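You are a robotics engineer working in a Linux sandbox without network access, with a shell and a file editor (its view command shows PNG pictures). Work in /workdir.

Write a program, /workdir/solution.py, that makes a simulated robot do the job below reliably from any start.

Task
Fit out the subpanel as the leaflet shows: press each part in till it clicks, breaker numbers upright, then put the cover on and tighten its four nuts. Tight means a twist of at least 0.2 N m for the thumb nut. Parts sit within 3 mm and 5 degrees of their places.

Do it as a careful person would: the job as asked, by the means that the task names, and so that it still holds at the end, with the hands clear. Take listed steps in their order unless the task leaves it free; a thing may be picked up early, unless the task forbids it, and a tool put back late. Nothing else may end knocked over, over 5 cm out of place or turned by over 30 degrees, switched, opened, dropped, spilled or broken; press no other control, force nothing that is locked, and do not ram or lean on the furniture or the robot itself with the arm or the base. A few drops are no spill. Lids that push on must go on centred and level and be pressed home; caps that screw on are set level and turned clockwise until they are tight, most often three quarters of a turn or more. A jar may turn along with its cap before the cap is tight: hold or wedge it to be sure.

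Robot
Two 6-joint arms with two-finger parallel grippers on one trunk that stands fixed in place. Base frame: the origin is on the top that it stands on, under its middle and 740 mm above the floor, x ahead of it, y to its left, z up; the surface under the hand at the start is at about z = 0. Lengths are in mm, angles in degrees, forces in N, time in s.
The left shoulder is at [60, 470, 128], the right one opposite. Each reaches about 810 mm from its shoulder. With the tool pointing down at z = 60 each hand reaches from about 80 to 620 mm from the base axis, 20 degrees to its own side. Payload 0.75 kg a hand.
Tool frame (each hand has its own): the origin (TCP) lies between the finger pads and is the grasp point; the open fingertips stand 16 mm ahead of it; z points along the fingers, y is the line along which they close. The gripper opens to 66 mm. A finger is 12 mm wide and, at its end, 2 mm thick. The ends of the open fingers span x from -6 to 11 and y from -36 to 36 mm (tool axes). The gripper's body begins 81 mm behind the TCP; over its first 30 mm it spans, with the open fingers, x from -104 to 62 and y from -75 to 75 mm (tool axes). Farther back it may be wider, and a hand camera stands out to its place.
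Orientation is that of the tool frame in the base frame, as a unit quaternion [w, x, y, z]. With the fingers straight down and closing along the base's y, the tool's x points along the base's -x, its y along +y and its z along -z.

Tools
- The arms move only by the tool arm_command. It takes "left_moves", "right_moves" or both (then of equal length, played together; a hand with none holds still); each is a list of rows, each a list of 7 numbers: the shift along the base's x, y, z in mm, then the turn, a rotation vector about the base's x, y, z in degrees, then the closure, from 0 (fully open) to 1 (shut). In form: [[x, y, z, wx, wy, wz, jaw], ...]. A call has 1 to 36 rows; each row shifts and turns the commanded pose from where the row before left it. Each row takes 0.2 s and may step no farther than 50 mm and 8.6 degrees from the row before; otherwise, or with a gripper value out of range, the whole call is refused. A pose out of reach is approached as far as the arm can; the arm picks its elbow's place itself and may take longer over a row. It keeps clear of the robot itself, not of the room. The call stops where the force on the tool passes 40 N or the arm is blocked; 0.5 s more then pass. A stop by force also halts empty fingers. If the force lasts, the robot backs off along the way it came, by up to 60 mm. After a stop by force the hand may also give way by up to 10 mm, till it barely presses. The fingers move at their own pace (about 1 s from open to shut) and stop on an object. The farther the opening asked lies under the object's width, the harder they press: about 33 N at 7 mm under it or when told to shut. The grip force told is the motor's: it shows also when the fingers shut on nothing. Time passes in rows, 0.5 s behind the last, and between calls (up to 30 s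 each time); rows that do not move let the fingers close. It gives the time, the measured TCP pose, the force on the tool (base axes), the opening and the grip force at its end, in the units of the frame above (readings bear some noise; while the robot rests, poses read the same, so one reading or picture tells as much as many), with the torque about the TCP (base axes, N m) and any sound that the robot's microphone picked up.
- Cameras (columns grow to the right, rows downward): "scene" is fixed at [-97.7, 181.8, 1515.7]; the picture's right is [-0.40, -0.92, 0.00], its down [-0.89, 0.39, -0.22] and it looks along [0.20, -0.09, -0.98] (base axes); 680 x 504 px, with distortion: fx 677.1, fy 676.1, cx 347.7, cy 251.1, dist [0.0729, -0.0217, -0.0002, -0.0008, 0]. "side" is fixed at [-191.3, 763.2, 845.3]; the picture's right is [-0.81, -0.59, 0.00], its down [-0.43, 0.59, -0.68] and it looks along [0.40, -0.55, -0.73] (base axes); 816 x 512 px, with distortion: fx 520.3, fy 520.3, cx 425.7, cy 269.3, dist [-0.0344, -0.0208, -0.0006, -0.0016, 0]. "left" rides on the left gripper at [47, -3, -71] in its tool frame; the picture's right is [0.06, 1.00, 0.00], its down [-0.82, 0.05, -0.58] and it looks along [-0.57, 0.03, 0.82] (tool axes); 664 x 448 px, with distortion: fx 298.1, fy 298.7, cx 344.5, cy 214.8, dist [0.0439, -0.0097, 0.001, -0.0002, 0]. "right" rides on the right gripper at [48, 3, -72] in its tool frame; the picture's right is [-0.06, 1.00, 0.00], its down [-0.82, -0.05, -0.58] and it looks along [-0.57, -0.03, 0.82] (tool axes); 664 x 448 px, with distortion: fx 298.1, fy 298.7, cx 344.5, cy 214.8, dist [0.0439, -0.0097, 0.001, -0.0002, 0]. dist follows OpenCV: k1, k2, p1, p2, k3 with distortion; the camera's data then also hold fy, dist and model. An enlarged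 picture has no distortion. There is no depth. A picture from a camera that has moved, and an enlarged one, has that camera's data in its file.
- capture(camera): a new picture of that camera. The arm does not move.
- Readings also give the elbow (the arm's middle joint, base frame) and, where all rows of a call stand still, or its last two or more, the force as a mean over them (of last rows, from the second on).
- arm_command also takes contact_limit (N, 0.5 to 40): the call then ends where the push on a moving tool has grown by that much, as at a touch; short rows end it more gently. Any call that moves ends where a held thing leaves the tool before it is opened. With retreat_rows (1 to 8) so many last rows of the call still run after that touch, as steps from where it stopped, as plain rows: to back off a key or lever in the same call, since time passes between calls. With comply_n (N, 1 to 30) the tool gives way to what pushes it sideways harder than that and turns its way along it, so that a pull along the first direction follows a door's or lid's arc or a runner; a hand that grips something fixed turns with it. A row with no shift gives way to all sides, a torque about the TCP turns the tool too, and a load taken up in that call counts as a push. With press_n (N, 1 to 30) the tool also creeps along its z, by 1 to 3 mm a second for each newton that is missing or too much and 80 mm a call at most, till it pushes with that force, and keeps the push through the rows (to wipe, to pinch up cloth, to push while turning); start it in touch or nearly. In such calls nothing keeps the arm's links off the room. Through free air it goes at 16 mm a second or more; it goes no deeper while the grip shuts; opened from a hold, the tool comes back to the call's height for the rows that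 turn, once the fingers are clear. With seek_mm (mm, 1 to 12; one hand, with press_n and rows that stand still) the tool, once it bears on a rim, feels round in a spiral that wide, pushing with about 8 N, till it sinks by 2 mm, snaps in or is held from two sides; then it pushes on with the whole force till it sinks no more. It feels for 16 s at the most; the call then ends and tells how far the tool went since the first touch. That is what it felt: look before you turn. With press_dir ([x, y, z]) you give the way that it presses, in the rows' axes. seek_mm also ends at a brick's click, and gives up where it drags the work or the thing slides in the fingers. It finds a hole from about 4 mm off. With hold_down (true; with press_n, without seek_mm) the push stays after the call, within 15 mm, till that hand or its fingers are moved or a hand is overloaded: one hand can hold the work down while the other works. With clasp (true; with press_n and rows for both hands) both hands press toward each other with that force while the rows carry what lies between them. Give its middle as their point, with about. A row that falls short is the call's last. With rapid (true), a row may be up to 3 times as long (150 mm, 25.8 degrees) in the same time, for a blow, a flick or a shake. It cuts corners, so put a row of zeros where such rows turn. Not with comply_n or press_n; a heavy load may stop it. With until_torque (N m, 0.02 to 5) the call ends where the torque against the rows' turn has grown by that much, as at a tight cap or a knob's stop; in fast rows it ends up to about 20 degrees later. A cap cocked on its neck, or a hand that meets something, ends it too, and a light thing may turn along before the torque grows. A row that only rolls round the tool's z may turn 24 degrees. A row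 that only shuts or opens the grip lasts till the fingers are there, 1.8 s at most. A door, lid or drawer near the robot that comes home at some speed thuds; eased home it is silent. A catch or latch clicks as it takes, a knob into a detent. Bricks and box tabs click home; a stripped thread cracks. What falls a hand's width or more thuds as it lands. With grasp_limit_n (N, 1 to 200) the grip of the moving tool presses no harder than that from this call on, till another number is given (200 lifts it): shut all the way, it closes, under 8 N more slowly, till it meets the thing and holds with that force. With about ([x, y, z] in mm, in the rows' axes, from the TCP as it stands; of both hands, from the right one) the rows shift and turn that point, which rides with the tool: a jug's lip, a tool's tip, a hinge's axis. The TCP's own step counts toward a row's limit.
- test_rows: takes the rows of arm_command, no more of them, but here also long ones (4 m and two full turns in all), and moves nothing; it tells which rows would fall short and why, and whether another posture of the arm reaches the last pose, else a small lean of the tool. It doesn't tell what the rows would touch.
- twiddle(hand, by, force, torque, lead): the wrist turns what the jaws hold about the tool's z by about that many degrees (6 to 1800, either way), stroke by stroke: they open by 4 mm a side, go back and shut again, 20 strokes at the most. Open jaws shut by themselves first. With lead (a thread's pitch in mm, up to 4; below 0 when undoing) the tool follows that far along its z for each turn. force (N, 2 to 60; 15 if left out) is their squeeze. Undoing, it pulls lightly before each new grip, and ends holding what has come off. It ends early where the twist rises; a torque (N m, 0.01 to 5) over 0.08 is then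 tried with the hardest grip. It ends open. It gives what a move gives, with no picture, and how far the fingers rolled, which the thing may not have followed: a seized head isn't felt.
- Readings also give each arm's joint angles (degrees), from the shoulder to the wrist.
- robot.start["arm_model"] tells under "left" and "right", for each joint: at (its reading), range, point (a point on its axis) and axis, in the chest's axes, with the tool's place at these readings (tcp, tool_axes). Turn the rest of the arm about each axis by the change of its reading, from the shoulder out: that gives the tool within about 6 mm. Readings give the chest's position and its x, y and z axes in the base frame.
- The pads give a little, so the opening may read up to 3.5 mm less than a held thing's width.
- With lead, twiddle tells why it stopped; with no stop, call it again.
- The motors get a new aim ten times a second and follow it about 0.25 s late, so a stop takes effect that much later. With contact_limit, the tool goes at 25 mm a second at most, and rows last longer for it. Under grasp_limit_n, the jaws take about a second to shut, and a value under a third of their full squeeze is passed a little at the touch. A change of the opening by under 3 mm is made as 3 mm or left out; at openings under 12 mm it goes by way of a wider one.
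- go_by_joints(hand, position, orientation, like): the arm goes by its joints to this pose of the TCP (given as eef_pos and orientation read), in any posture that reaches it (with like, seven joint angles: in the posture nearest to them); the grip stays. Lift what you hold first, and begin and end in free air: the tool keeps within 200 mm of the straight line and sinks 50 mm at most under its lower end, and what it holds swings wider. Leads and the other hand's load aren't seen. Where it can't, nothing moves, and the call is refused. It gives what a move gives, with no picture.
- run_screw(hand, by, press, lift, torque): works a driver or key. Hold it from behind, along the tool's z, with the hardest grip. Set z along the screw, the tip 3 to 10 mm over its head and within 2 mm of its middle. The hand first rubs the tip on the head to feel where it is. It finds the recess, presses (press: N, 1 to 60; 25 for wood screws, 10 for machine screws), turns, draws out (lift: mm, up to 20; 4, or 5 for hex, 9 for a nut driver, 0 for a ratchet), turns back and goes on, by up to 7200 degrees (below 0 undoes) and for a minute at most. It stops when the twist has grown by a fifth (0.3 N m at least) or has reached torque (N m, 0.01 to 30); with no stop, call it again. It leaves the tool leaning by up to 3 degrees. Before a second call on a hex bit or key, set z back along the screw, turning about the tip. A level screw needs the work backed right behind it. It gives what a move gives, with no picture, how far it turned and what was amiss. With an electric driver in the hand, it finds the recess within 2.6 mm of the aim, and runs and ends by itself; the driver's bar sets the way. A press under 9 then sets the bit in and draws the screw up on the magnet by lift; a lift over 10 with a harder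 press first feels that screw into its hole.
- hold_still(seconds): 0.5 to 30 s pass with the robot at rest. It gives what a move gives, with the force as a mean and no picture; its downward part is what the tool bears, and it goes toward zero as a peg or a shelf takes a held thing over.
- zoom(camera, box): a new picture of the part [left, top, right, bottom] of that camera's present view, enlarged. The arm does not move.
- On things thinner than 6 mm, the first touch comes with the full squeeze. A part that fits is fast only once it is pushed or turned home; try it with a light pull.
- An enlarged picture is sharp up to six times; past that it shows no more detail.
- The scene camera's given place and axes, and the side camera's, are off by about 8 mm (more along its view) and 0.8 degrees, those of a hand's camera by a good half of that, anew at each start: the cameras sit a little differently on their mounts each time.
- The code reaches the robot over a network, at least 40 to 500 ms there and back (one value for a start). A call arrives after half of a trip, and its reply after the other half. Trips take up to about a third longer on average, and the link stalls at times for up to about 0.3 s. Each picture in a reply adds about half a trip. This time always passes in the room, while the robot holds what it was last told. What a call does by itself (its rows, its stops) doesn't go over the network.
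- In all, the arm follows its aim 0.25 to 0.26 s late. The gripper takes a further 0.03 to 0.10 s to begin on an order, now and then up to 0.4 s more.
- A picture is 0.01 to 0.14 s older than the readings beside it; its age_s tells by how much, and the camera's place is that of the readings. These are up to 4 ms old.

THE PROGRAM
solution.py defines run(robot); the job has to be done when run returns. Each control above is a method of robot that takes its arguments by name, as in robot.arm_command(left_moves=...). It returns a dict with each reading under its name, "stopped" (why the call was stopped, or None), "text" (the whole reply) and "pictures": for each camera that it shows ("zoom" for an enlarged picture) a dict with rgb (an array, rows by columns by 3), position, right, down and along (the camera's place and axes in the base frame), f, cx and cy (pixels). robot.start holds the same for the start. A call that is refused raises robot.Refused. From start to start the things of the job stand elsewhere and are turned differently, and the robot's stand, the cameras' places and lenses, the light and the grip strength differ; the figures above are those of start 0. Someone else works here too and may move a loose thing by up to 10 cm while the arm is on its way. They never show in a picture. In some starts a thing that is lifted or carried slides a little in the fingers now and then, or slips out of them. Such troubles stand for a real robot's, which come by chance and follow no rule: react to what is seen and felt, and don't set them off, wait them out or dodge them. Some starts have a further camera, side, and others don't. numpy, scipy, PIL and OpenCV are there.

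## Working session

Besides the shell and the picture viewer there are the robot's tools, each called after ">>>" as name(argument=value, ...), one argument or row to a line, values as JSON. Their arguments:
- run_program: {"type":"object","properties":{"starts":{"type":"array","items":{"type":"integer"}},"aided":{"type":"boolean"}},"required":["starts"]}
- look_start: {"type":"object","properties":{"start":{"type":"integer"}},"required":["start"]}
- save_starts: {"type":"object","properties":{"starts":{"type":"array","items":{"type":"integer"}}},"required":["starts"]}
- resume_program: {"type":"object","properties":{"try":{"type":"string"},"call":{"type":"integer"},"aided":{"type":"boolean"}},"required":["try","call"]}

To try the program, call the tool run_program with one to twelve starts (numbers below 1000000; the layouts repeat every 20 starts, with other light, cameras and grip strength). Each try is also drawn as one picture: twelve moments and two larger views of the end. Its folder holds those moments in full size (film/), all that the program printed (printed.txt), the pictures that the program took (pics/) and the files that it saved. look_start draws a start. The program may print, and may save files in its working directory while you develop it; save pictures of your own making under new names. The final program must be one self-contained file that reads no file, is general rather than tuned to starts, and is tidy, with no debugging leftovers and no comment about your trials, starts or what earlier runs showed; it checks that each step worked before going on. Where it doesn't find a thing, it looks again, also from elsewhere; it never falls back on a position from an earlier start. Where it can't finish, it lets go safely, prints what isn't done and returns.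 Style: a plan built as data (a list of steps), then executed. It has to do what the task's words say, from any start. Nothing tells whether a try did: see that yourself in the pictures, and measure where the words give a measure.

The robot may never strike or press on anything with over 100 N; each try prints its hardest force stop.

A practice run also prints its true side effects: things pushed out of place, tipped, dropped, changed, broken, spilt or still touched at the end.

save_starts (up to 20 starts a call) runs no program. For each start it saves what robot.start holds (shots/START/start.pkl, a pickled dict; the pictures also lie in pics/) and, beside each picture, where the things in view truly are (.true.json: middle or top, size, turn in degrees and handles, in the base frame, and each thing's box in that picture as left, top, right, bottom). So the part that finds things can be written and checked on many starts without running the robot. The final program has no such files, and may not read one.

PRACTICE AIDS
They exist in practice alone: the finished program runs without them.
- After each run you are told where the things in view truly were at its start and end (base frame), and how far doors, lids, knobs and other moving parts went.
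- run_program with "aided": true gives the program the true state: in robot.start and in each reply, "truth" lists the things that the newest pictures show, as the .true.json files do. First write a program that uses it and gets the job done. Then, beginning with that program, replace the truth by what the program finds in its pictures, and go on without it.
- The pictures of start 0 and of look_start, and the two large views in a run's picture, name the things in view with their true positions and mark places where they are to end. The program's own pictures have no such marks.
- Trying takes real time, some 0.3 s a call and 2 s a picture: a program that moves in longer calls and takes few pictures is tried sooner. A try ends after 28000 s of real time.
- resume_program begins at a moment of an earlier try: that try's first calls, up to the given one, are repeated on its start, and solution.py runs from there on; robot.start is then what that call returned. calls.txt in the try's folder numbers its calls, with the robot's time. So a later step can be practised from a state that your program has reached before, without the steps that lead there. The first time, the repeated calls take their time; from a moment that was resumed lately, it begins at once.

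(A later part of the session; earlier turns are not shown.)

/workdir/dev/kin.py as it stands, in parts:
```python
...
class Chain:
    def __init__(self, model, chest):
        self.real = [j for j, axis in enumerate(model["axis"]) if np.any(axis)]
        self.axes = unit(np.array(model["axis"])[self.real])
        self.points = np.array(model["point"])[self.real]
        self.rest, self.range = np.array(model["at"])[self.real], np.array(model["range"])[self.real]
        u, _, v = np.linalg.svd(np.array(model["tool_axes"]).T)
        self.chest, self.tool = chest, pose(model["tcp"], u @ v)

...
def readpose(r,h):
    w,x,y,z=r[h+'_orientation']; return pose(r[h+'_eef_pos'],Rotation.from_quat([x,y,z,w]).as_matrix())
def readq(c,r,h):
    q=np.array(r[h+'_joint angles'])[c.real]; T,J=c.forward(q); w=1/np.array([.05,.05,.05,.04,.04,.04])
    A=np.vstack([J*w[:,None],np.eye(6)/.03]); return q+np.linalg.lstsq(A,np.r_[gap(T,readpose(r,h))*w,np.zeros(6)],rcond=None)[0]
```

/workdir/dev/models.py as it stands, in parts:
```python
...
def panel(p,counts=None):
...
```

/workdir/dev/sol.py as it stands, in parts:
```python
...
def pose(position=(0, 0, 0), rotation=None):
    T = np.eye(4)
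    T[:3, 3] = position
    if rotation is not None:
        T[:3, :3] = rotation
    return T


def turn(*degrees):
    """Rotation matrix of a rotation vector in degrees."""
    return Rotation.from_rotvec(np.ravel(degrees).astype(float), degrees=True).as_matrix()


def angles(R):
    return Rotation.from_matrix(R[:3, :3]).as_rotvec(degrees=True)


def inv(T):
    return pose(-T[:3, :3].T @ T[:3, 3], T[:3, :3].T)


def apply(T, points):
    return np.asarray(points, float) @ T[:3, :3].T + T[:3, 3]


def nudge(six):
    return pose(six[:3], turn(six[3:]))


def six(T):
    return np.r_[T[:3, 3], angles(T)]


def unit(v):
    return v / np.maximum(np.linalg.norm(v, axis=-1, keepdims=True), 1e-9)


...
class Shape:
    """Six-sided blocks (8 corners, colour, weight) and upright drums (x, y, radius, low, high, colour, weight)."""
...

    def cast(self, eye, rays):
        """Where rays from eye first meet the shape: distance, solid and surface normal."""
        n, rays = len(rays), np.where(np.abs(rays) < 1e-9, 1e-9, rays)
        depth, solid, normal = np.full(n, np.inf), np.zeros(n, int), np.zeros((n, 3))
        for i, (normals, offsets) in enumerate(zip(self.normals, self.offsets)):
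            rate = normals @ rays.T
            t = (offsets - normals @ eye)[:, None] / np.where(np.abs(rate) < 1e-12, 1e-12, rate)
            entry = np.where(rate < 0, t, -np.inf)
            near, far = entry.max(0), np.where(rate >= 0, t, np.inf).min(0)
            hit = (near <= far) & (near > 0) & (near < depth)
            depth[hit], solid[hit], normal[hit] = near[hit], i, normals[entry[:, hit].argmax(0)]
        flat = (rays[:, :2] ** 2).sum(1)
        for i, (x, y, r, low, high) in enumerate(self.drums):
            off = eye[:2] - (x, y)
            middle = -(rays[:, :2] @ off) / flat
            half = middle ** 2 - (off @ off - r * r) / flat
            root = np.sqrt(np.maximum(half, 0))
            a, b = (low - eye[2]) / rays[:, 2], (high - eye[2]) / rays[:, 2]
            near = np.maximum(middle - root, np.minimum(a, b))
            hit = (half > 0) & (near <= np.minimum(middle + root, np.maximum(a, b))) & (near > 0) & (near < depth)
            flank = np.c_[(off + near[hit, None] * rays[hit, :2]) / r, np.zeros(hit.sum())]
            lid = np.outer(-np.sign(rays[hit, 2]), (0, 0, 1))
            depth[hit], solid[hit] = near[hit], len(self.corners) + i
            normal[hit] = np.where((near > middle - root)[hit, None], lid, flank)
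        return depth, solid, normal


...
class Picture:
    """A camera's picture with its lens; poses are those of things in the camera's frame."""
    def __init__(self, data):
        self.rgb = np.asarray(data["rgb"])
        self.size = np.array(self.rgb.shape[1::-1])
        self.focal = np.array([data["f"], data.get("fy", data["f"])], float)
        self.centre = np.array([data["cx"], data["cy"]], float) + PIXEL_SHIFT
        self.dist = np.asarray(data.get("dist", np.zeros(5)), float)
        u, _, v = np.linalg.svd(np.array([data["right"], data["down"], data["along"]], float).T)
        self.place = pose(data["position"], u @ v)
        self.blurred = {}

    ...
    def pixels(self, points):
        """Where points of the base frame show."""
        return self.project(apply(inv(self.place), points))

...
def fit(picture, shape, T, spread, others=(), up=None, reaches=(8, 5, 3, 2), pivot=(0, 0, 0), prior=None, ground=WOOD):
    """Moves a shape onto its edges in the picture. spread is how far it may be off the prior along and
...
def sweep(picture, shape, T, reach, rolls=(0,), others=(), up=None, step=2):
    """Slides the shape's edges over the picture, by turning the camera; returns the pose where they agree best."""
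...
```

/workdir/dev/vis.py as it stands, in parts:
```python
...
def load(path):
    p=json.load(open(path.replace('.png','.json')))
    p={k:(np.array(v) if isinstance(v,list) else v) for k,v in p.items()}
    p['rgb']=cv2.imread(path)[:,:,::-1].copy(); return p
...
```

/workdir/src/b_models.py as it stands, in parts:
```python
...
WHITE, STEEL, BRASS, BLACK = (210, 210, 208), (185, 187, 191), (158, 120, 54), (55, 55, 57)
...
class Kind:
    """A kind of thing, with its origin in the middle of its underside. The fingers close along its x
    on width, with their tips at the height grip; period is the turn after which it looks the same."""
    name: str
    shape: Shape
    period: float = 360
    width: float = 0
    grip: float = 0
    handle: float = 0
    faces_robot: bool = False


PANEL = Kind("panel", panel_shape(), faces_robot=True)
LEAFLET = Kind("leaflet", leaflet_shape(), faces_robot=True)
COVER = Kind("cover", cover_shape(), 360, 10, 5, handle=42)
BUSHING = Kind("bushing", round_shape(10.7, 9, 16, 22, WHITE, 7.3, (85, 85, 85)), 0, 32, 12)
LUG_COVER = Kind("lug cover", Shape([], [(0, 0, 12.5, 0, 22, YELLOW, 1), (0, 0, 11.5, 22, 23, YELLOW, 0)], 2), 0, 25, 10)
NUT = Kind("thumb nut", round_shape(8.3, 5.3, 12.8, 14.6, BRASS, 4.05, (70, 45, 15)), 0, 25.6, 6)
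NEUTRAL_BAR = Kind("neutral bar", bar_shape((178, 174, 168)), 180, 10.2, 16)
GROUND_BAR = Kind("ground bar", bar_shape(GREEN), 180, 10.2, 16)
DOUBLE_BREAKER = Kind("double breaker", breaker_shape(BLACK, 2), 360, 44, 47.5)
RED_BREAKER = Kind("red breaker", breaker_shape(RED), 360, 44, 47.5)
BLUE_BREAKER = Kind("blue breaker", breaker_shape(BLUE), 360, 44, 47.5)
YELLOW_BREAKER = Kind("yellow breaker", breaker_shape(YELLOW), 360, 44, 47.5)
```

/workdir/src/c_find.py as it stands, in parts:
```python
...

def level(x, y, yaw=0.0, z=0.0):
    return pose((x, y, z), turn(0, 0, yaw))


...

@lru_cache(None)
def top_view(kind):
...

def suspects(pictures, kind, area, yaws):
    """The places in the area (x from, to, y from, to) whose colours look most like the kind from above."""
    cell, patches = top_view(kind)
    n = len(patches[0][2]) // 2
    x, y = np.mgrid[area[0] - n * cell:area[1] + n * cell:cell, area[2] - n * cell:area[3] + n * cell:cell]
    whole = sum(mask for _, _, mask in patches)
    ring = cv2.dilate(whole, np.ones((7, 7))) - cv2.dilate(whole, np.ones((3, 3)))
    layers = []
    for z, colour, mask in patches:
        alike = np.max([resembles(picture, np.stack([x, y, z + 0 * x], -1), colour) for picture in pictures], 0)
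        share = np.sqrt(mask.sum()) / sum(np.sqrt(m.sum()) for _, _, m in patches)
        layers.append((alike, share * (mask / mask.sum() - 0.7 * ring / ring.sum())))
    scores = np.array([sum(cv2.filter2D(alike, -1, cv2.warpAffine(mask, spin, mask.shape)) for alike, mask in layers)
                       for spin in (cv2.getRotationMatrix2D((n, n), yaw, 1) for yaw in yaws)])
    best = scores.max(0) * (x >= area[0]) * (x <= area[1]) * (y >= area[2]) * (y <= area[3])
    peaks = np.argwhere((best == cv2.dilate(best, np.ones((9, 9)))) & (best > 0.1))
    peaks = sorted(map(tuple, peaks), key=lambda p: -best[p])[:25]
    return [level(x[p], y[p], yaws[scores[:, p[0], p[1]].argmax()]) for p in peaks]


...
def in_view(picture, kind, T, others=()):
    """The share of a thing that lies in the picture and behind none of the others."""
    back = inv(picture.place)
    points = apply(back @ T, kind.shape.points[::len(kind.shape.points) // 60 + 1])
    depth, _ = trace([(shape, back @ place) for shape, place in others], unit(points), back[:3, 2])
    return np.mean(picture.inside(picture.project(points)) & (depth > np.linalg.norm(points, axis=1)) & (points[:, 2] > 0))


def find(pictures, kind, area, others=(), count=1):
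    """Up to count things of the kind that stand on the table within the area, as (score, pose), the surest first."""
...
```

View /tmp/a.png

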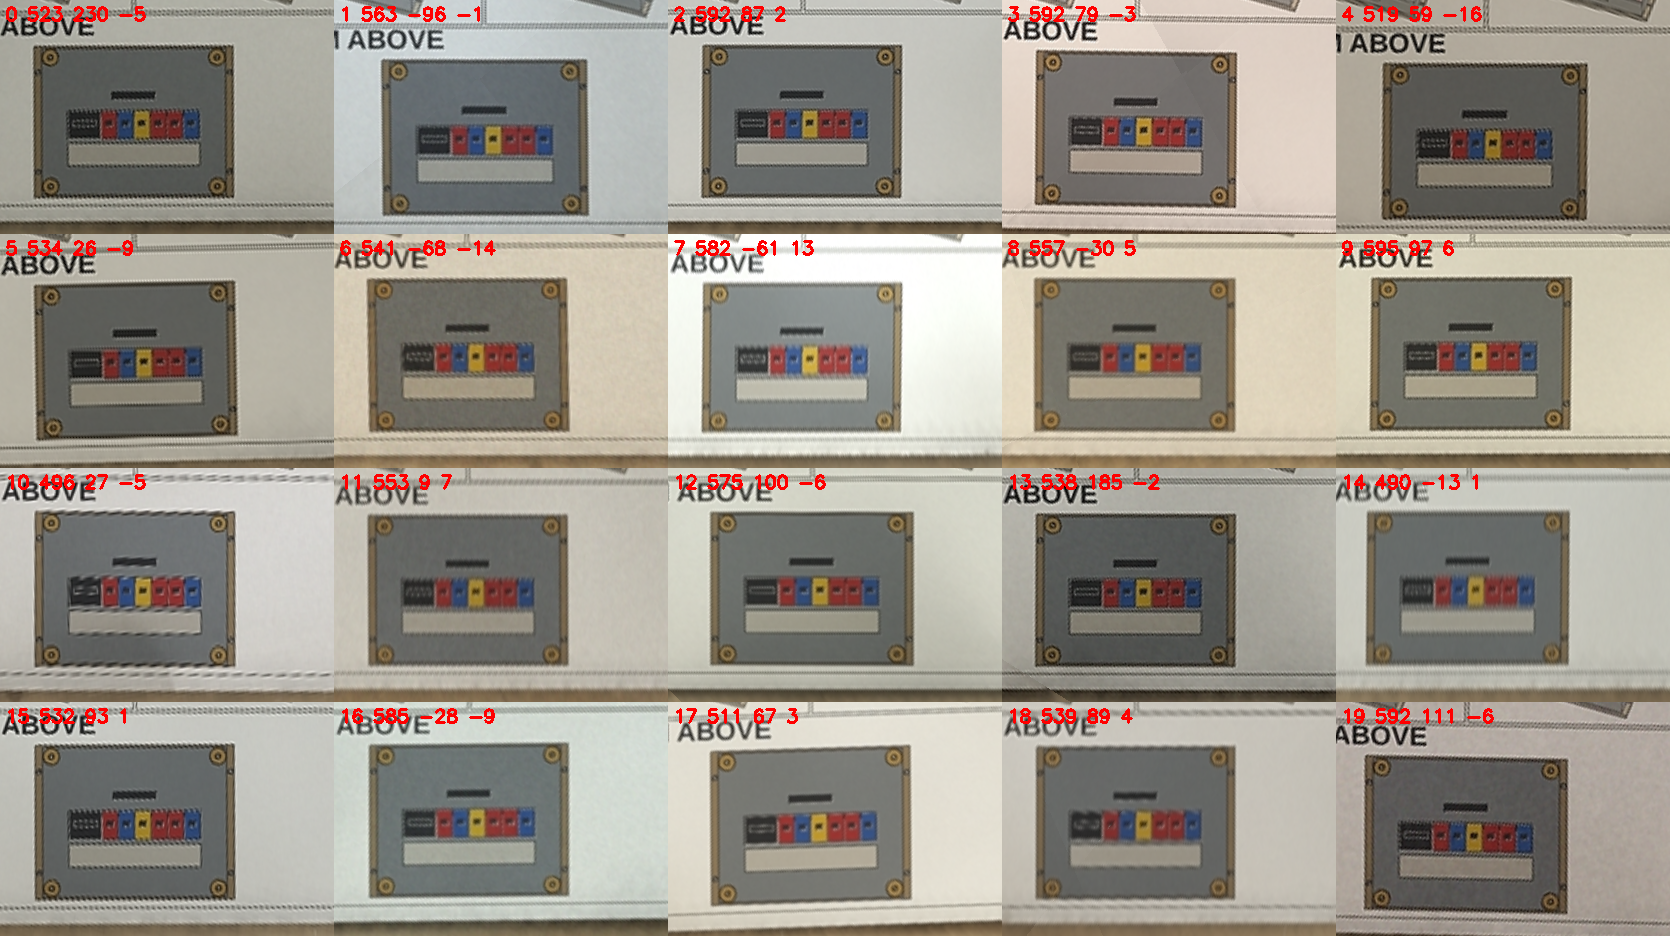

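```bash
cd /workdir/src; python - <<'EOF'
s=open('a_geo.py').read()
s=s.replace('''def unit(v):''','''def gap(A, B):
    """The shift and turn, in base axes, that lead from pose A to pose B."""
    return np.r_[B[:3, 3] - A[:3, 3], angles(B[:3, :3] @ A[:3, :3].T)]


def shifted(T, *shift):
    return pose(shift) @ T


def level(x, y, yaw=0.0, z=0.0):
    return pose((x, y, z), turn(0, 0, yaw))


def yaw_of(T):
    return np.degrees(np.arctan2(T[1, 0], T[0, 0]))


def square(axes):
    """The rotation nearest to these three axes."""
    u, _, v = np.linalg.svd(np.array(axes, float).T)
    return u @ v


def unit(v):''')
s=s.replace('''        u, _, v = np.linalg.svd(np.array([data["right"], data["down"], data["along"]], float).T)
        self.place = pose(data["position"], u @ v)
''','''        self.place = pose(data["position"], square([data["right"], data["down"], data["along"]]))
''')
s=s.replace('''    def cast(self, eye, rays):''','''    def distance(self, points):
        """About how far the nearest of the points lies outside the shape."""
        nearest = [(np.einsum("bfk,nk->nbf", self.normals, points) - self.offsets).max(-1).min(initial=np.inf)]
        for x, y, r, low, high in self.drums:
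            aside = np.hypot(points[:, 0] - x, points[:, 1] - y) - r
            nearest.append(np.max([aside, low - points[:, 2], points[:, 2] - high], 0).min())
        return min(nearest)

    def cast(self, eye, rays):''')
open('a_geo.py','w').write(s)
s=open('c_find.py').read()
a=s.index('def level('); b=s.index('@lru_cache(None)')
s=s[:a]+s[b:]
open('c_find.py','w').write(s)
EOF
cat > d_arm.py <<'EOF'


# ---------------------------------------------------------------- the arms

DOWN = pose(rotation=np.diag([-1.0, 1.0, -1.0]))
OPEN, TIP = 66.0, 16.0
FINGER = (48, 48, 50)


def finger_section(z, opening, side):
    """The four corners of a finger's cross-section at z along the tool."""
    back = TIP - z
    return [(x, side * (opening / 2 + 0.078 * back + y), z)
            for y in (0, min(1.5 + 0.274 * back, 22)) for x in (-1.4 - 0.319 * back, 8.5 + 0.226 * back + 7 * (z < -43))]


@lru_cache(64)
def finger_shape(opening):
    spans = ((TIP, -28, 1), (-28, -40, 0), (-40, -46, 0), (-46, -70, 0))
    return Shape([(np.array(finger_section(a, opening, side) + finger_section(b, opening, side)), FINGER, weight)
                  for side in (1, -1) for a, b, weight in spans], spacing=2.0)


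@lru_cache(64)
def hand_points(opening):
    """Points on the outside of the fingers, the camera and the gripper's body, in the tool frame."""
    sections = np.array([finger_section(z, opening, side) for z in np.r_[TIP:-75:-7] for side in (1, -1)])
    fingers = np.vstack([sections.reshape(-1, 3), (sections[:, 0::2] + sections[:, 1::2]).reshape(-1, 3) / 2])
    body = np.mgrid[-100:58:5j, -71:71:5j, -77:-170:3j].reshape(3, -1).T
    return np.vstack([fingers, body, [(60, y, -62) for y in (-20, 0, 20)]])


class Chain:
    """The kinematics of one arm."""

    STRETCH = 598.0

    def __init__(self, model, chest):
        self.real = [j for j, axis in enumerate(model["axis"]) if np.any(axis)]
        self.axes, self.points = unit(np.array(model["axis"])[self.real]), np.array(model["point"])[self.real]
        self.rest, self.range = np.array(model["at"])[self.real], np.array(model["range"])[self.real]
        self.chest, self.tool = chest, pose(model["tcp"], square(model["tool_axes"]))
        self.shoulder, self.wrist = apply(chest, self.points[1]), apply(inv(self.tool), self.points[4])

    def forward(self, q):
        """The tool's pose, and how it shifts and turns for a degree of each joint."""
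        T, axes, points = self.chest, [], []
        turns = Rotation.from_rotvec(self.axes * (q - self.rest)[:, None], degrees=True).as_matrix()
        for axis, point, R in zip(self.axes, self.points, turns):
            axes.append(T[:3, :3] @ axis)
            points.append(apply(T, point))
            T = T @ pose(point - R @ point, R)
        T = T @ self.tool
        return T, np.c_[np.radians(np.cross(axes, T[:3, 3] - np.array(points))), axes].T

    def solve(self, goal, q):
        for _ in range(20):
            T, J = self.forward(q)
            miss = gap(T, goal)
            if np.abs(miss).max() < 0.005:
                break
            step = np.linalg.solve(J.T @ J + 1e-3 * np.eye(6), J.T @ miss)
            q = q + step * min(1, 25 / np.abs(step).max())
        return q

    def span(self, goal):
        return np.linalg.norm(apply(goal, self.wrist) - self.shoulder)

    def joints(self, goal):
        """Joint angles for a pose with the elbow up, or None if it is out of reach."""
        if not 170 < self.span(goal) <= self.STRETCH:
            return None
        now, then = self.points[4] - self.points[1], apply(goal, self.wrist) - self.shoulder
        swing = np.degrees(np.arctan2(then[1], then[0]) - np.arctan2(now[1], now[0])) * self.axes[0, 2]
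        q = np.array([self.rest[0] + swing, 20, 80, 0, 80, 0])
        T, J = self.forward(q)
        q[5] = gap(T, goal)[3:] @ J[3:, 5]
        q = (self.solve(goal, q) + 180) % 360 - 180
        inside = np.all(q > self.range[:, 0] + 4) and np.all(q < self.range[:, 1] - 4) and abs(q[3]) < 90
        return q if inside and np.abs(gap(self.forward(q)[0], goal)).max() < 0.1 else None

    def leaned(self, goal, most=50):
        """The pose, with the wrist leaning back to the shoulder as far as it has to for the arm to reach."""
        across = unit(np.cross(goal[:3, 3] - self.shoulder, (0, 0, 1)))
        leans = [pose(goal[:3, 3], turn(across * a) @ goal[:3, :3]) for a in np.arange(0, most, 0.5)]
        return next((T for T in leans if self.span(T) <= self.STRETCH), leans[-1])


class Unreachable(Exception):
    pass


class Arm:
    """One arm. Its true joint angles are its readings plus offsets. Friction keeps each joint behind its
    command by a lead of sag + drag while it moves up and sag - drag while it moves down; both are learnt."""

    def __init__(self, robot, side):
        start = robot.start
        self.robot, self.side, self.sign = robot, side, 1 if side == "left" else -1
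        self.chain = Chain(start["arm_model"][side], pose(start["chest position"], square(start["chest axes"])))
        self.q, self.opening, self.jaw = self.chain.rest, start[side + "_grip_width"], OPEN
        self.offsets, self.base = np.zeros(6), np.eye(4)
        self.told_mount = inv(self.chain.forward(self.q)[0]) @ Picture(start["pictures"][side]).place
        self.mount = self.told_mount
        self.aim, self.reply = self.q, start
        self.leads = np.array([[0, 0.22], [-0.5, 0.4], [-0.45, 0.45], [0, 0.15], [0, 0.15], [0, 0.25]], float)
        self.doubt = np.tile(np.diag([0.3, 0.1]) ** 2, (6, 1, 1))

    def placed(self, q):
        """The true pose of the tool at these readings."""
        return self.base @ self.chain.forward(q + self.offsets)[0]

    @property
    def tool(self):
        return self.placed(self.q)

    def joints(self, goal):
        """The readings at which the tool truly has this pose, or None."""
        q = self.chain.joints(inv(self.base) @ goal)
        return None if q is None else q - self.offsets

    def leaned(self, goal):
        return self.base @ self.chain.leaned(inv(self.base) @ goal)

    def read(self, reply):
        self.reply, self.opening = reply, reply[self.side + "_grip_width"]
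        w, x, y, z = reply[self.side + "_orientation"]
        told = pose(reply[self.side + "_eef_pos"], Rotation.from_quat((x, y, z, w)).as_matrix())
        q = np.array(reply[self.side + "_joint angles"])[self.chain.real]
        T, J = self.chain.forward(q)
        self.q = q + np.linalg.solve(J.T @ J + 2 * np.eye(6), J.T @ gap(T, told))
        return reply

    def look(self):
        picture = Picture(self.robot.capture(camera=self.side)["pictures"][self.side])
        self.q = self.chain.solve(picture.place @ inv(self.told_mount), self.q)
        picture.place = self.tool @ self.mount
        return picture

    def fingers(self):
        return finger_shape(round(self.opening * 2) / 2), self.tool

    def reset(self, goal):
        """Goes to a pose in free air by a call that also makes the commanded pose known again."""
        self.aim = self.joints(self.leaned(goal)) + self.leads[:, 0]
        T = self.chain.forward(self.aim)[0]
        x, y, z, w = Rotation.from_matrix(T[:3, :3]).as_quat()
        self.read(self.robot.go_by_joints(hand=self.side, position=T[:3, 3].tolist(), orientation=[w, x, y, z]))

    def send(self, aims, **options):
        """Plays joint commands, one to a row. Returns why the arm stopped short, or None."""
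        for first in range(0, len(aims), 36):
            poses = [self.chain.forward(q)[0] for q in [self.aim, *aims[first:first + 36]]]
            rows = [[*map(float, gap(a, b)), 1 - self.jaw / OPEN] for a, b in zip(poses, poses[1:])]
            self.read(self.robot.arm_command(**{self.side + "_moves": rows}, **options))
            self.aim = aims[first:first + 36][-1]
            if self.reply["stopped"]:
                self.aim = self.q + self.leads[:, 0]
                return self.reply["stopped"]
        return None

    def learn(self, before, asked):
        """Updates sag and drag from where the joints came to rest after a move."""
        moved, lead = self.q - before, self.aim - self.q
        wander = 0.04 + np.array([0, 0.012, 0.008, 0, 0.003, 0]) * np.abs(moved[1:3]).sum()
        for j in range(6):
            self.doubt[j] += np.diag([wander[j], 0.4 * wander[j]]) ** 2
            h = np.array([1, np.sign(asked[j])])
            surprise = lead[j] - h @ self.leads[j]
            if h[1] and (moved[j] * h[1] > 0.12 or surprise * h[1] > 0):
                gain = self.doubt[j] @ h / (h @ self.doubt[j] @ h + 0.13 ** 2)
                self.leads[j] += gain * surprise
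                self.leads[j, 1] = np.clip(self.leads[j, 1], 0.05, 1.5)
                self.doubt[j] -= np.outer(gain, h @ self.doubt[j])

    def follow(self, path, speed=45.0, **options):
        """Moves through these readings, at most speed mm a row, and eases into the last."""
        before, aims, points = self.q, [], [self.q, *path]
        asked = np.where(np.abs(points[-1] - points[-2]) > 0.05, points[-1] - points[-2], 0)
        held = (asked == 0) & (np.abs(points[-1] - self.q) < 0.05)
        lead = np.where(held, self.aim - self.q, self.leads[:, 0] + self.leads[:, 1] * np.sign(asked))
        fine = np.vstack([np.linspace(a, b, 7)[1:] for a, b in zip(points, points[1:])])
        fine = np.vstack([self.aim, fine + lead])
        poses = [self.chain.forward(q)[0] for q in fine]
        gaps = np.array([gap(a, b) for a, b in zip(poses, poses[1:])])
        rows = np.maximum(np.linalg.norm(gaps[:, :3], axis=1) / speed, np.linalg.norm(gaps[:, 3:], axis=1) / 7.8)
        clock = np.r_[0, np.cumsum(rows + 1e-9)]
        ease = [t for t in clock[-1] - np.array([0.55, 0.15]) if t > 0.1] + [clock[-1]]
        for t in [*np.linspace(0, ease[0], int(np.ceil(ease[0])) + 1)[1:], *ease[1:]]:
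            aims.append(np.array([np.interp(t, clock, column) for column in fine.T]))
        stopped = self.send(aims, **options)
        if not stopped:
            self.learn(before, asked)
        return stopped

    def line(self, start, goal):
        """Readings along a straight line between two poses of about the same turn."""
        way = gap(start, goal)
        shares = np.linspace(0, 1, int(np.linalg.norm(way[:3]) / 30) + 2)[1:]
        poses = [pose(start[:3, 3] + s * way[:3], turn(s * way[3:]) @ start[:3, :3]) for s in shares]
        return [self.needed(self.leaned(T)) for T in poses]

    def needed(self, goal):
        q = self.joints(goal)
        if q is None:
            raise Unreachable(f"the {self.side} arm can't reach {goal[:3, 3].round()}")
        return q

    def slide(self, goal, **options):
        return self.follow(self.line(self.tool, goal), **options)

    def travel(self, goal, height):
        """Goes up to the height, across and down to the goal."""
        here = self.tool
        above = shifted(goal, 0, 0, max(height - goal[2, 3], 0))
        path = self.line(here, shifted(here, 0, 0, height - here[2, 3])) if here[2, 3] < height - 10 else []
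        path.append(self.needed(self.leaned(above)))
        return self.follow(path + (self.line(above, goal) if goal[2, 3] < height else []))

    def settle(self, goal, within, point=(0, 0, 0), tries=6):
        """Nudges the joints till a point that rides with the tool is within (shifts and turns) of where the goal
        has it. Joints stick and slip, so each nudge moves only those that are worth the scatter."""
        for attempt in range(tries + 1):
            miss = gap(self.tool @ pose(point), goal @ pose(point)) / within
            LOG("settle", self.side, miss * within)  #DBG
            if np.abs(miss).max() < 1 or attempt == tries:
                return miss * within
            J = self.chain.forward(self.q + self.offsets)[1]
            J[:3] += np.radians(np.cross(J[3:].T, self.tool[:3, :3] @ point)).T
            J /= np.array(within)[:, None]
            choices = []
            for chosen in np.array(list(np.ndindex((2,) * 6)), bool)[1:]:
                step = np.zeros(6)
                step[chosen] = np.linalg.lstsq(J[:, chosen], miss, rcond=None)[0]
                scatter = 0.1 + np.maximum(0.2 - np.abs(step), 0)
                cost = ((miss - J @ step) ** 2).sum() + ((J * scatter)[:, chosen] ** 2).sum() + 0.02 * step @ step
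                choices.append((cost, step))
            self.follow([self.q + min(choices, key=lambda choice: choice[0])[1]])

    def grip(self, opening):
        self.jaw = float(np.clip(opening, 0, OPEN))
        self.send([self.aim])


def fit_fingers(picture, mount):
    """The hand camera's true place on the gripper, from the open fingers in its picture."""
    told, shape, trials = inv(mount), finger_shape(OPEN), []
    for depth in (-8, 0, 8):
        T = sweep(picture, shape, told @ pose((0, 0, depth)), 40, up=-told[:3, 2], step=3)
        trials.append(fit(picture, shape, pose(T[:3, 3], told[:3, :3]), (5, 5, 5, 0.5, 0.5, 0.5), up=-told[:3, 2],
                          reaches=(20, 14, 8, 5, 3, 3), pivot=mount[:3, 3], prior=told))
    T, score, _ = max(trials, key=lambda trial: trial[1])
    return inv(T), score


def calibrate(arms, views, panel, mounts):
    """Sets the arms' joint offsets and camera mounts so that all views of the panel agree; returns its pose.
    A view is (arm, readings, the panel's pose in the camera's frame, the covariance of that pose)."""
    spread = np.tile([1, 1, 1, 2.5, 1.5, 3, 0.6, 0.6, 0.8, 0.4, 0.4, 0.4, 0.7, 0.7, 1, 0.2, 0.2, 0.01], len(arms))
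    floor = np.diag([0.15, 0.15, 0.15, 0.05, 0.05, 0.04]) ** 2
    weights = [np.linalg.cholesky(np.linalg.inv(0.25 * covariance + floor)).T for *_, covariance in views]

    def misses(x):
        for arm, values, mount in zip(arms, (x[3:] * spread).reshape(len(arms), -1), mounts):
            arm.offsets, arm.mount = values[:6], mount @ nudge(values[6:12])
            arm.base = pose(arm.chain.shoulder) @ nudge(values[12:]) @ pose(-arm.chain.shoulder)
        back = inv(level(*x[:3]))
        return np.concatenate([x[3:], *(weight @ six(back @ arm.placed(q) @ arm.mount @ T)
                                        for (arm, q, T, _), weight in zip(views, weights))])

    x = np.r_[panel[:2, 3], yaw_of(panel), np.zeros(len(spread))]
    x = least_squares(misses, x, loss="soft_l1", f_scale=2, ftol=1e-4, diff_step=None).x
    LOG("calib", x[:3], (x[3:] * spread).reshape(len(arms), -1), np.abs(misses(x)[len(spread):]).reshape(-1, 6).max(1))  #DBG
    misses(x)
    return level(*x[:3])
EOF
cat > e_job.py <<'EOF'


# ---------------------------------------------------------------- the job

TABLE = (30, 680, -700, 700)
CRUISE = 185.0
STOCK = [(COVER, 1), (DOUBLE_BREAKER, 1), (RED_BREAKER, 3), (BLUE_BREAKER, 2), (YELLOW_BREAKER, 1),
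         (GROUND_BAR, 1), (BUSHING, 3), (LUG_COVER, 2), (NEUTRAL_BAR, 1), (NUT, 4)]


@dataclass(eq=False)
class Thing:
    kind: Kind
    pose: np.ndarray
    fitted: bool = False


class Failed(Exception):
    pass


def grasp(kind, spin, tilt):
    """The tool's pose in the frame of a thing that it holds, turned by spin and tilted about the closing line."""
    tips = level(kind.handle, 0, 90 + spin, kind.grip) @ DOWN @ pose(rotation=turn(0, tilt, 0))
    return tips @ pose((-kind.centre, 0, -TIP - kind.centre * 0))


class Job:
    def __init__(self, robot):
        self.robot = robot
        self.arms = [Arm(robot, "left"), Arm(robot, "right")]
        self.things, self.panel, self.views, self.mounts = [], None, [], []
        self.scene_fix = np.eye(4)
        columns = [(*arm.chain.shoulder[:2], radius, 0, top, BLACK, 0) for arm in self.arms
                   for radius, top in ((108, 22), (68, 200))]
        self.frame = Shape(drums=columns + [(0, 0, 50, 0, 70, BLACK, 0), (-10, 0, 35, 0, 400, BLACK, 0)], spacing=10)

    def scene(self, but=None):
        return [(thing.kind.shape, thing.pose) for thing in self.things if thing is not but]

    # -------- looking

    def park(self, arm, far=False):
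        spot = level(60, 730 * arm.sign, 90 * arm.sign, 330) if far else level(330, 500 * arm.sign, 0, 280)
        arm.travel(spot @ DOWN, 280)

    def overview(self, area=TABLE):
        """Pictures of the area from the scene camera: the whole view and enlarged parts of it."""
        whole = Picture(self.robot.capture(camera="scene")["pictures"]["scene"])
        points = whole.pixels(np.mgrid[area[0]:area[1]:12j, area[2]:area[3]:24j, 30:31].reshape(3, -1).T)
        pictures, size = [whole], whole.size / 2.6
        for corner in np.mgrid[0:1:3j, 0:1:3j].reshape(2, -1).T * (whole.size - size):
            if (np.abs(points - corner - size / 2) < 0.4 * size).all(1).any():
                reply = self.robot.zoom(camera="scene", box=np.r_[corner, corner + size].round().astype(int).tolist())
                pictures.append(Picture(reply["pictures"]["zoom"]))
        for picture in pictures:
            picture.place = self.scene_fix @ picture.place
        return pictures

    def align_scene(self, pictures):
        """Corrects the scene camera's given place so that it sees the panel where the hands do."""
        picture = max(pictures, key=lambda p: in_view(p, PANEL, self.panel.pose) * p.focal[0] ** 0.2)
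        told = inv(picture.place) @ self.panel.pose
        T = sweep(picture, PANEL.shape, told, 0.035 * picture.focal[0], (-1.5, 0, 1.5), step=3)
        T, score, _ = fit(picture, PANEL.shape, T, (8, 8, 12, 0.8, 0.8, 0.8), reaches=(8, 5, 3, 2),
                          pivot=inv(told)[:3, 3], prior=told)
        LOG("align", score, six(self.panel.pose @ inv(T) @ inv(picture.place)))  #DBG
        if score > 0.4:
            self.scene_fix = self.panel.pose @ inv(T) @ inv(picture.place)
            for picture in pictures:
                picture.place = self.scene_fix @ picture.place

    def take_stock(self, pictures):
        for kind, count in STOCK:
            missing = count - sum(thing.kind is kind for thing in self.things)
            if missing:
                found = find(pictures, kind, TABLE, self.scene(), missing)
                LOG("stock", kind.name, [(round(s, 2), six(T)[[0, 1, 5]].round(1).tolist()) for s, T in found])  #DBG
                self.things += [Thing(kind, T) for score, T in found if score > 0.2]

    def view_panel(self, arm, reach):
        """Adds a view of the panel to those that calibrate the arms; returns where it shows the panel."""
        picture = arm.look()
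        back = inv(picture.place)
        others = [(shape, back @ T) for shape, T in [*self.scene(self.panel), arm.fingers()]]
        T = sweep(picture, PANEL.shape, back @ self.panel.pose, reach, (-6, -3, 0, 3, 6), others, step=3)
        T, score, covariance = fit(picture, PANEL.shape, T, (20, 20, 20, 5, 5, 5), others, reaches=(16, 12, 8, 5, 3, 2))
        LOG("view", arm.side, round(score, 2), six(picture.place @ T))  #DBG
        if score > 0.5:
            self.views.append((arm, arm.q, T, covariance))
        return score > 0.5

    def get_ready(self):
        for arm in self.arms:
            arm.reset(shifted(arm.tool, 0, 0, 20))
            arm.travel(level(290, 470 * arm.sign, 0, 260) @ DOWN, 260)
            self.park(arm, far=True)
        pictures = self.overview()
        for kind in (PANEL, LEAFLET):
            self.things += [Thing(kind, T, True) for score, T in find(pictures, kind, TABLE, self.scene()) if score > 0.3]
        self.panel = self.things[0]
        for arm in self.arms:
            self.park(arm)
            mount, score = fit_fingers(arm.look(), arm.mount)
            LOG("fingers", arm.side, score, six(inv(arm.mount) @ mount))  #DBG
            arm.mount = mount
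            self.mounts.append(mount)
        for arm in self.arms:
            for k, (x, y, z, yaw, lean) in enumerate(VIEWPOINTS):
                place = level(x, y * arm.sign, yaw * arm.sign, z) @ pose(rotation=turn(lean[0] * arm.sign, lean[1], 0))
                arm.travel(arm.leaned(self.panel.pose @ place @ DOWN), 0)
                if self.view_panel(arm, 90 if k == 0 else 45) and k == 0:
                    self.panel.pose = calibrate(self.arms, self.views, self.panel.pose, self.mounts)
            self.panel.pose = calibrate(self.arms, self.views, self.panel.pose, self.mounts)
            self.park(arm)
        self.align_scene(pictures)
        self.take_stock(pictures)


VIEWPOINTS = [(-20, 60, 210, -30, (0, 0)), (-60, 110, 140, -80, (0, 8)), (20, 100, 130, -130, (10, 0)),
              (10, 60, 150, -175, (-10, -8)), (-20, 30, 130, -90, (-12, 0)), (-70, 60, 135, -20, (10, 10)),
              (-10, 30, 140, 30, (0, -10))]
EOF
python - <<'EOF'
s=open('/workdir/src/b_models.py').read()
s=s.replace('''    faces_robot: bool = False
''','''    faces_robot: bool = False
    centre: float = 2.0
''')
open('/workdir/src/b_models.py','w').write(s)
EOF
cat > build.py <<'EOF'
import glob,sys,os
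here=os.path.dirname(os.path.abspath(__file__))
text=''.join(open(f).read() for f in sorted(glob.glob(here+'/[a-z]*_*.py')))
open(here+'/../dev/sol.py','w').write(text+'\n\ndef LOG(*a):\n    pass\n')
if 'final' in sys.argv: open(here+'/../solution.py','w').write(''.join(l for l in text.splitlines(True) if '#DBG' not in l))
EOF
python build.py
cat > ../dev/harness.py <<'EOF'
import os; os.environ['OMP_NUM_THREADS']=os.environ['OPENBLAS_NUM_THREADS']='1'
import sys,pickle,time,numpy as np,cv2
cv2.setNumThreads(1)
import sol
np.set_printoptions(precision=2,suppress=True,linewidth=200)
LOGF=[None]; REC=[None]
def LOG(*a):
    if LOGF[0] is None: LOGF[0]=open('log.txt','a')
    r=REC[0]
    print(f'#{r.n if r else 0}',*[round(float(x),2) if isinstance(x,(float,np.floating)) else x for x in a],file=LOGF[0],flush=True)
sol.LOG=LOG
SKIP=('time_s','left_','right_','chest ')
class Rec:
    def __init__(s,robot,n=0): s._r=robot; s.n=n; s.start=robot.start; s.Refused=robot.Refused; REC[0]=s; s.f=open('replies.pkl','ab')
    def __getattr__(s,k):
        f=getattr(s._r,k)
        def call(**a):
            try: r=f(**a)
            except s.Refused as e: s.n+=1; LOG('REFUSED',k,e); raise
            s.n+=1
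            extra=[l for l in r['text'].split('\n') if not l.startswith(SKIP)] if k not in('capture','zoom') else []
            if extra or r['stopped']: LOG('>>',k,r['stopped'],extra)
            pickle.dump((s.n,k,a,{x:y for x,y in r.items() if x not in('pictures',)}),s.f); s.f.flush()
            return r
        return call
KINDS={v.name:v for v in vars(sol).values() if isinstance(v,sol.Kind)}
class P(pickle.Pickler):
    def persistent_id(s,o): return o.name if isinstance(o,sol.Kind) else 'robot' if isinstance(o,Rec) else None
def checkpoint(job,name=None,**extra):
    n=REC[0].n
    with open(f'ck_{n}.pkl','wb') as f: P(f).dump((job,extra))
    LOG('checkpoint',name)
def restore(path,robot=None):
    rec=Rec(robot,int(path.split('_')[-1][:-4])) if robot else None
    class U(pickle.Unpickler):
        def persistent_load(s,i): return rec if i=='robot' else KINDS[i]
    return U(open(path,'rb')).load()
sol.CHECKPOINT=checkpoint
EOF
cat > ../solution.py <<'EOF'
import sys; sys.path.insert(0,'/workdir/dev')
from harness import *
def run(robot):
    job=sol.Job(Rec(robot)); job.get_ready(); checkpoint(job,'ready')
EOF
cd ../dev; python - <<'EOF'
import pickle,time,numpy as np
from sol import *
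class R: start=pickle.load(open('../shots/0/start.pkl','rb'))
j=Job(R())
for arm in j.arms:
  for c in ((345,160),(337,-148),(300,20)):
    out=[]
    for (x,y,z,yaw,lean) in VIEWPOINTS:
        place = level(x, y * arm.sign, yaw * arm.sign, z) @ pose(rotation=turn(lean[0] * arm.sign, lean[1], 0))
        t=time.time(); T=arm.leaned(level(*c)@place@DOWN); q=arm.joints(T); out.append(None if q is None else (round(np.degrees(np.arccos(-T[2,2]))),round(q[5])))
    print(arm.side,c,out,time.time()-t)
  print(arm.joints(level(60,730*arm.sign,90*arm.sign,330)@DOWN))
EOF
```

```text
left (345, 160) [(0, 13), (8, -34), (10, -97), (13, -134), (12, -49), (14, 32), (10, 83)] 0.006111860275268555
left (337, -148) [(24, 35), (3, -13), (10, -69), (21, -115), (25, -31), (10, 49), (26, 102)] 0.007886648178100586
left (300, 20) [(0, 30), (8, -16), (10, -75), (13, -119), (12, -33), (14, 46), (10, 96)] 0.005883693695068359
[-8.99033166e+01 -1.57494883e+01  8.69749969e+01 -5.09789669e-04
  1.08821635e+02  2.74188328e-02]
right (345, 160) [(27, 35), (3, -13), (14, -69), (24, -115), (28, -32), (13, 49), (30, 102)] 0.008494138717651367
right (337, -148) [(0, 15), (8, -32), (10, -94), (13, -132), (12, -47), (14, 34), (10, 85)] 0.006181478500366211
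right (300, 20) [(0, 33), (8, -14), (10, -71), (13, -116), (12, -29), (14, 48), (10, 97)] 0.006667137145996094
[-9.00257761e+01 -1.56946909e+01  8.69168893e+01 -3.92649627e-03
  1.08819586e+02 -4.46470843e-02]
```

>>> run_program(
  starts=[0,1,5],
)

```text
start 0: the program ran to its end; ended at 109 s after 49 calls; force stops 0; side effects: none; picture: runs/012_start0/film.png
truly, at the start (base frame, mm): panel cover middle [297.0, 490.0, 13.0], turned -90.0 degrees; cable bushing middle [503.0, -80.0, 11.0], turned -121.0 degrees; cable bushing middle [361.0, -99.0, 11.0], turned -86.0 degrees; cable bushing middle [444.0, -204.0, 11.0], turned -82.0 degrees; neutral bar middle [180.0, -375.0, 13.0], turned 20.0 degrees; ground bar middle [294.0, -378.0, 13.0], turned -28.0 degrees; lug cover middle [497.0, -261.0, 12.0], turned -84.0 degrees; lug cover middle [439.0, -294.0, 12.0], turned -85.0 degrees; double breaker middle [318.0, -277.0, 35.0], turned -88.0 degrees; red breaker middle [94.0, -226.0, 35.0], turned -56.0 degrees; blue breaker middle [331.0, -182.0, 35.0], turned -100.0 degrees; yellow breaker middle [154.0, -110.0, 35.0], turned -84.0 degrees; red breaker middle [209.0, -271.0, 35.0], turned -71.0 degrees; red breaker middle [195.0, -182.0, 35.0], turned -119.0 degrees; blue breaker middle [282.0, -114.0, 35.0], turned -90.0 degrees; thumb nut middle [459.0, 332.0, 8.0], turned -85.0 degrees
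truly, at the end (base frame, mm): panel cover middle [297.0, 490.0, 13.0], turned -90.0 degrees; cable bushing middle [503.0, -80.0, 11.0], turned -121.0 degrees; cable bushing middle [361.0, -99.0, 11.0], turned -86.0 degrees; cable bushing middle [444.0, -204.0, 11.0], turned -82.0 degrees; neutral bar middle [180.0, -375.0, 13.0], turned 20.0 degrees; ground bar middle [294.0, -378.0, 13.0], turned -28.0 degrees; lug cover middle [497.0, -261.0, 12.0], turned -84.0 degrees; lug cover middle [439.0, -294.0, 12.0], turned -85.0 degrees; double breaker middle [318.0, -277.0, 35.0], turned -88.0 degrees; red breaker middle [94.0, -226.0, 35.0], turned -56.0 degrees; blue breaker middle [331.0, -182.0, 35.0], turned -100.0 degrees; yellow breaker middle [154.0, -110.0, 35.0], turned -84.0 degrees; red breaker middle [209.0, -271.0, 35.0], turned -71.0 degrees; red breaker middle [195.0, -182.0, 35.0], turned -119.0 degrees; blue breaker middle [282.0, -114.0, 35.0], turned -90.0 degrees; thumb nut middle [459.0, 332.0, 8.0], turned -85.0 degrees

start 1: the program ran to its end; ended at 90 s after 49 calls; force stops 0; side effects: none; picture: runs/012_start1/film.png
truly, at the start (base frame, mm): panel cover middle [262.0, 230.0, 13.0], turned -113.0 degrees; cable bushing middle [505.0, -328.0, 11.0], turned -85.0 degrees; cable bushing middle [508.0, -384.0, 11.0], turned -105.0 degrees; cable bushing middle [506.0, -480.0, 11.0], turned -95.0 degrees; neutral bar middle [254.0, -615.0, 13.0], turned -35.0 degrees; ground bar middle [346.0, -613.0, 13.0], turned -23.0 degrees; lug cover middle [554.0, -539.0, 12.0], turned -82.0 degrees; lug cover middle [554.0, -597.0, 12.0], turned -119.0 degrees; double breaker middle [360.0, -515.0, 35.0], turned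 -101.0 degrees; red breaker middle [231.0, -538.0, 35.0], turned -85.0 degrees; blue breaker middle [384.0, -428.0, 35.0], turned -97.0 degrees; yellow breaker middle [195.0, -364.0, 35.0], turned -80.0 degrees; red breaker middle [232.0, -465.0, 35.0], turned -81.0 degrees; red breaker middle [275.0, -416.0, 35.0], turned -91.0 degrees; blue breaker middle [346.0, -366.0, 35.0], turned -87.0 degrees; thumb nut middle [521.0, 18.0, 8.0], turned -65.0 degrees
truly, at the end (base frame, mm): panel cover middle [262.0, 230.0, 13.0], turned -113.0 degrees; cable bushing middle [505.0, -328.0, 11.0], turned -85.0 degrees; cable bushing middle [508.0, -384.0, 11.0], turned -105.0 degrees; cable bushing middle [506.0, -480.0, 11.0], turned -95.0 degrees; neutral bar middle [254.0, -615.0, 13.0], turned -35.0 degrees; ground bar middle [346.0, -613.0, 13.0], turned -23.0 degrees; lug cover middle [554.0, -539.0, 12.0], turned -82.0 degrees; lug cover middle [554.0, -597.0, 12.0], turned -119.0 degrees; double breaker middle [360.0, -515.0, 35.0], turned -101.0 degrees; red breaker middle [231.0, -538.0, 35.0], turned -85.0 degrees; blue breaker middle [384.0, -428.0, 35.0], turned -97.0 degrees; yellow breaker middle [195.0, -364.0, 35.0], turned -80.0 degrees; red breaker middle [232.0, -465.0, 35.0], turned -81.0 degrees; red breaker middle [275.0, -416.0, 35.0], turned -91.0 degrees; blue breaker middle [346.0, -366.0, 35.0], turned -87.0 degrees; thumb nut middle [521.0, 18.0, 8.0], turned -65.0 degrees

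start 5: the program ran to its end; ended at 100 s after 49 calls; force stops 0; side effects: none; picture: runs/012_start5/film.png
truly, at the start (base frame, mm): panel cover middle [304.0, 477.0, 13.0], turned -85.0 degrees; cable bushing middle [467.0, -95.0, 11.0], turned -76.0 degrees; cable bushing middle [474.0, -149.0, 11.0], turned -74.0 degrees; cable bushing middle [480.0, -242.0, 11.0], turned -108.0 degrees; neutral bar middle [187.0, -340.0, 13.0], turned 29.0 degrees; ground bar middle [292.0, -381.0, 13.0], turned -18.0 degrees; lug cover middle [402.0, -326.0, 12.0], turned -72.0 degrees; lug cover middle [542.0, -332.0, 12.0], turned -120.0 degrees; double breaker middle [368.0, -254.0, 35.0], turned -98.0 degrees; red breaker middle [230.0, -278.0, 35.0], turned -88.0 degrees; blue breaker middle [369.0, -162.0, 35.0], turned -75.0 degrees; yellow breaker middle [146.0, -20.0, 35.0], turned -100.0 degrees; red breaker middle [270.0, -221.0, 35.0], turned -86.0 degrees; red breaker middle [205.0, -82.0, 35.0], turned -110.0 degrees; blue breaker middle [334.0, -99.0, 35.0], turned -89.0 degrees; thumb nut middle [546.0, 315.0, 8.0], turned -70.0 degrees
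truly, at the end (base frame, mm): panel cover middle [304.0, 477.0, 13.0], turned -85.0 degrees; cable bushing middle [467.0, -95.0, 11.0], turned -76.0 degrees; cable bushing middle [474.0, -149.0, 11.0], turned -74.0 degrees; cable bushing middle [480.0, -242.0, 11.0], turned -108.0 degrees; neutral bar middle [187.0, -340.0, 13.0], turned 29.0 degrees; ground bar middle [292.0, -381.0, 13.0], turned -18.0 degrees; lug cover middle [402.0, -326.0, 12.0], turned -72.0 degrees; lug cover middle [542.0, -332.0, 12.0], turned -120.0 degrees; double breaker middle [368.0, -254.0, 35.0], turned -98.0 degrees; red breaker middle [230.0, -278.0, 35.0], turned -88.0 degrees; blue breaker middle [369.0, -162.0, 35.0], turned -75.0 degrees; yellow breaker middle [146.0, -20.0, 35.0], turned -100.0 degrees; red breaker middle [270.0, -221.0, 35.0], turned -86.0 degrees; red breaker middle [205.0, -82.0, 35.0], turned -110.0 degrees; blue breaker middle [334.0, -99.0, 35.0], turned -89.0 degrees; thumb nut middle [546.0, 315.0, 8.0], turned -70.0 degrees
```

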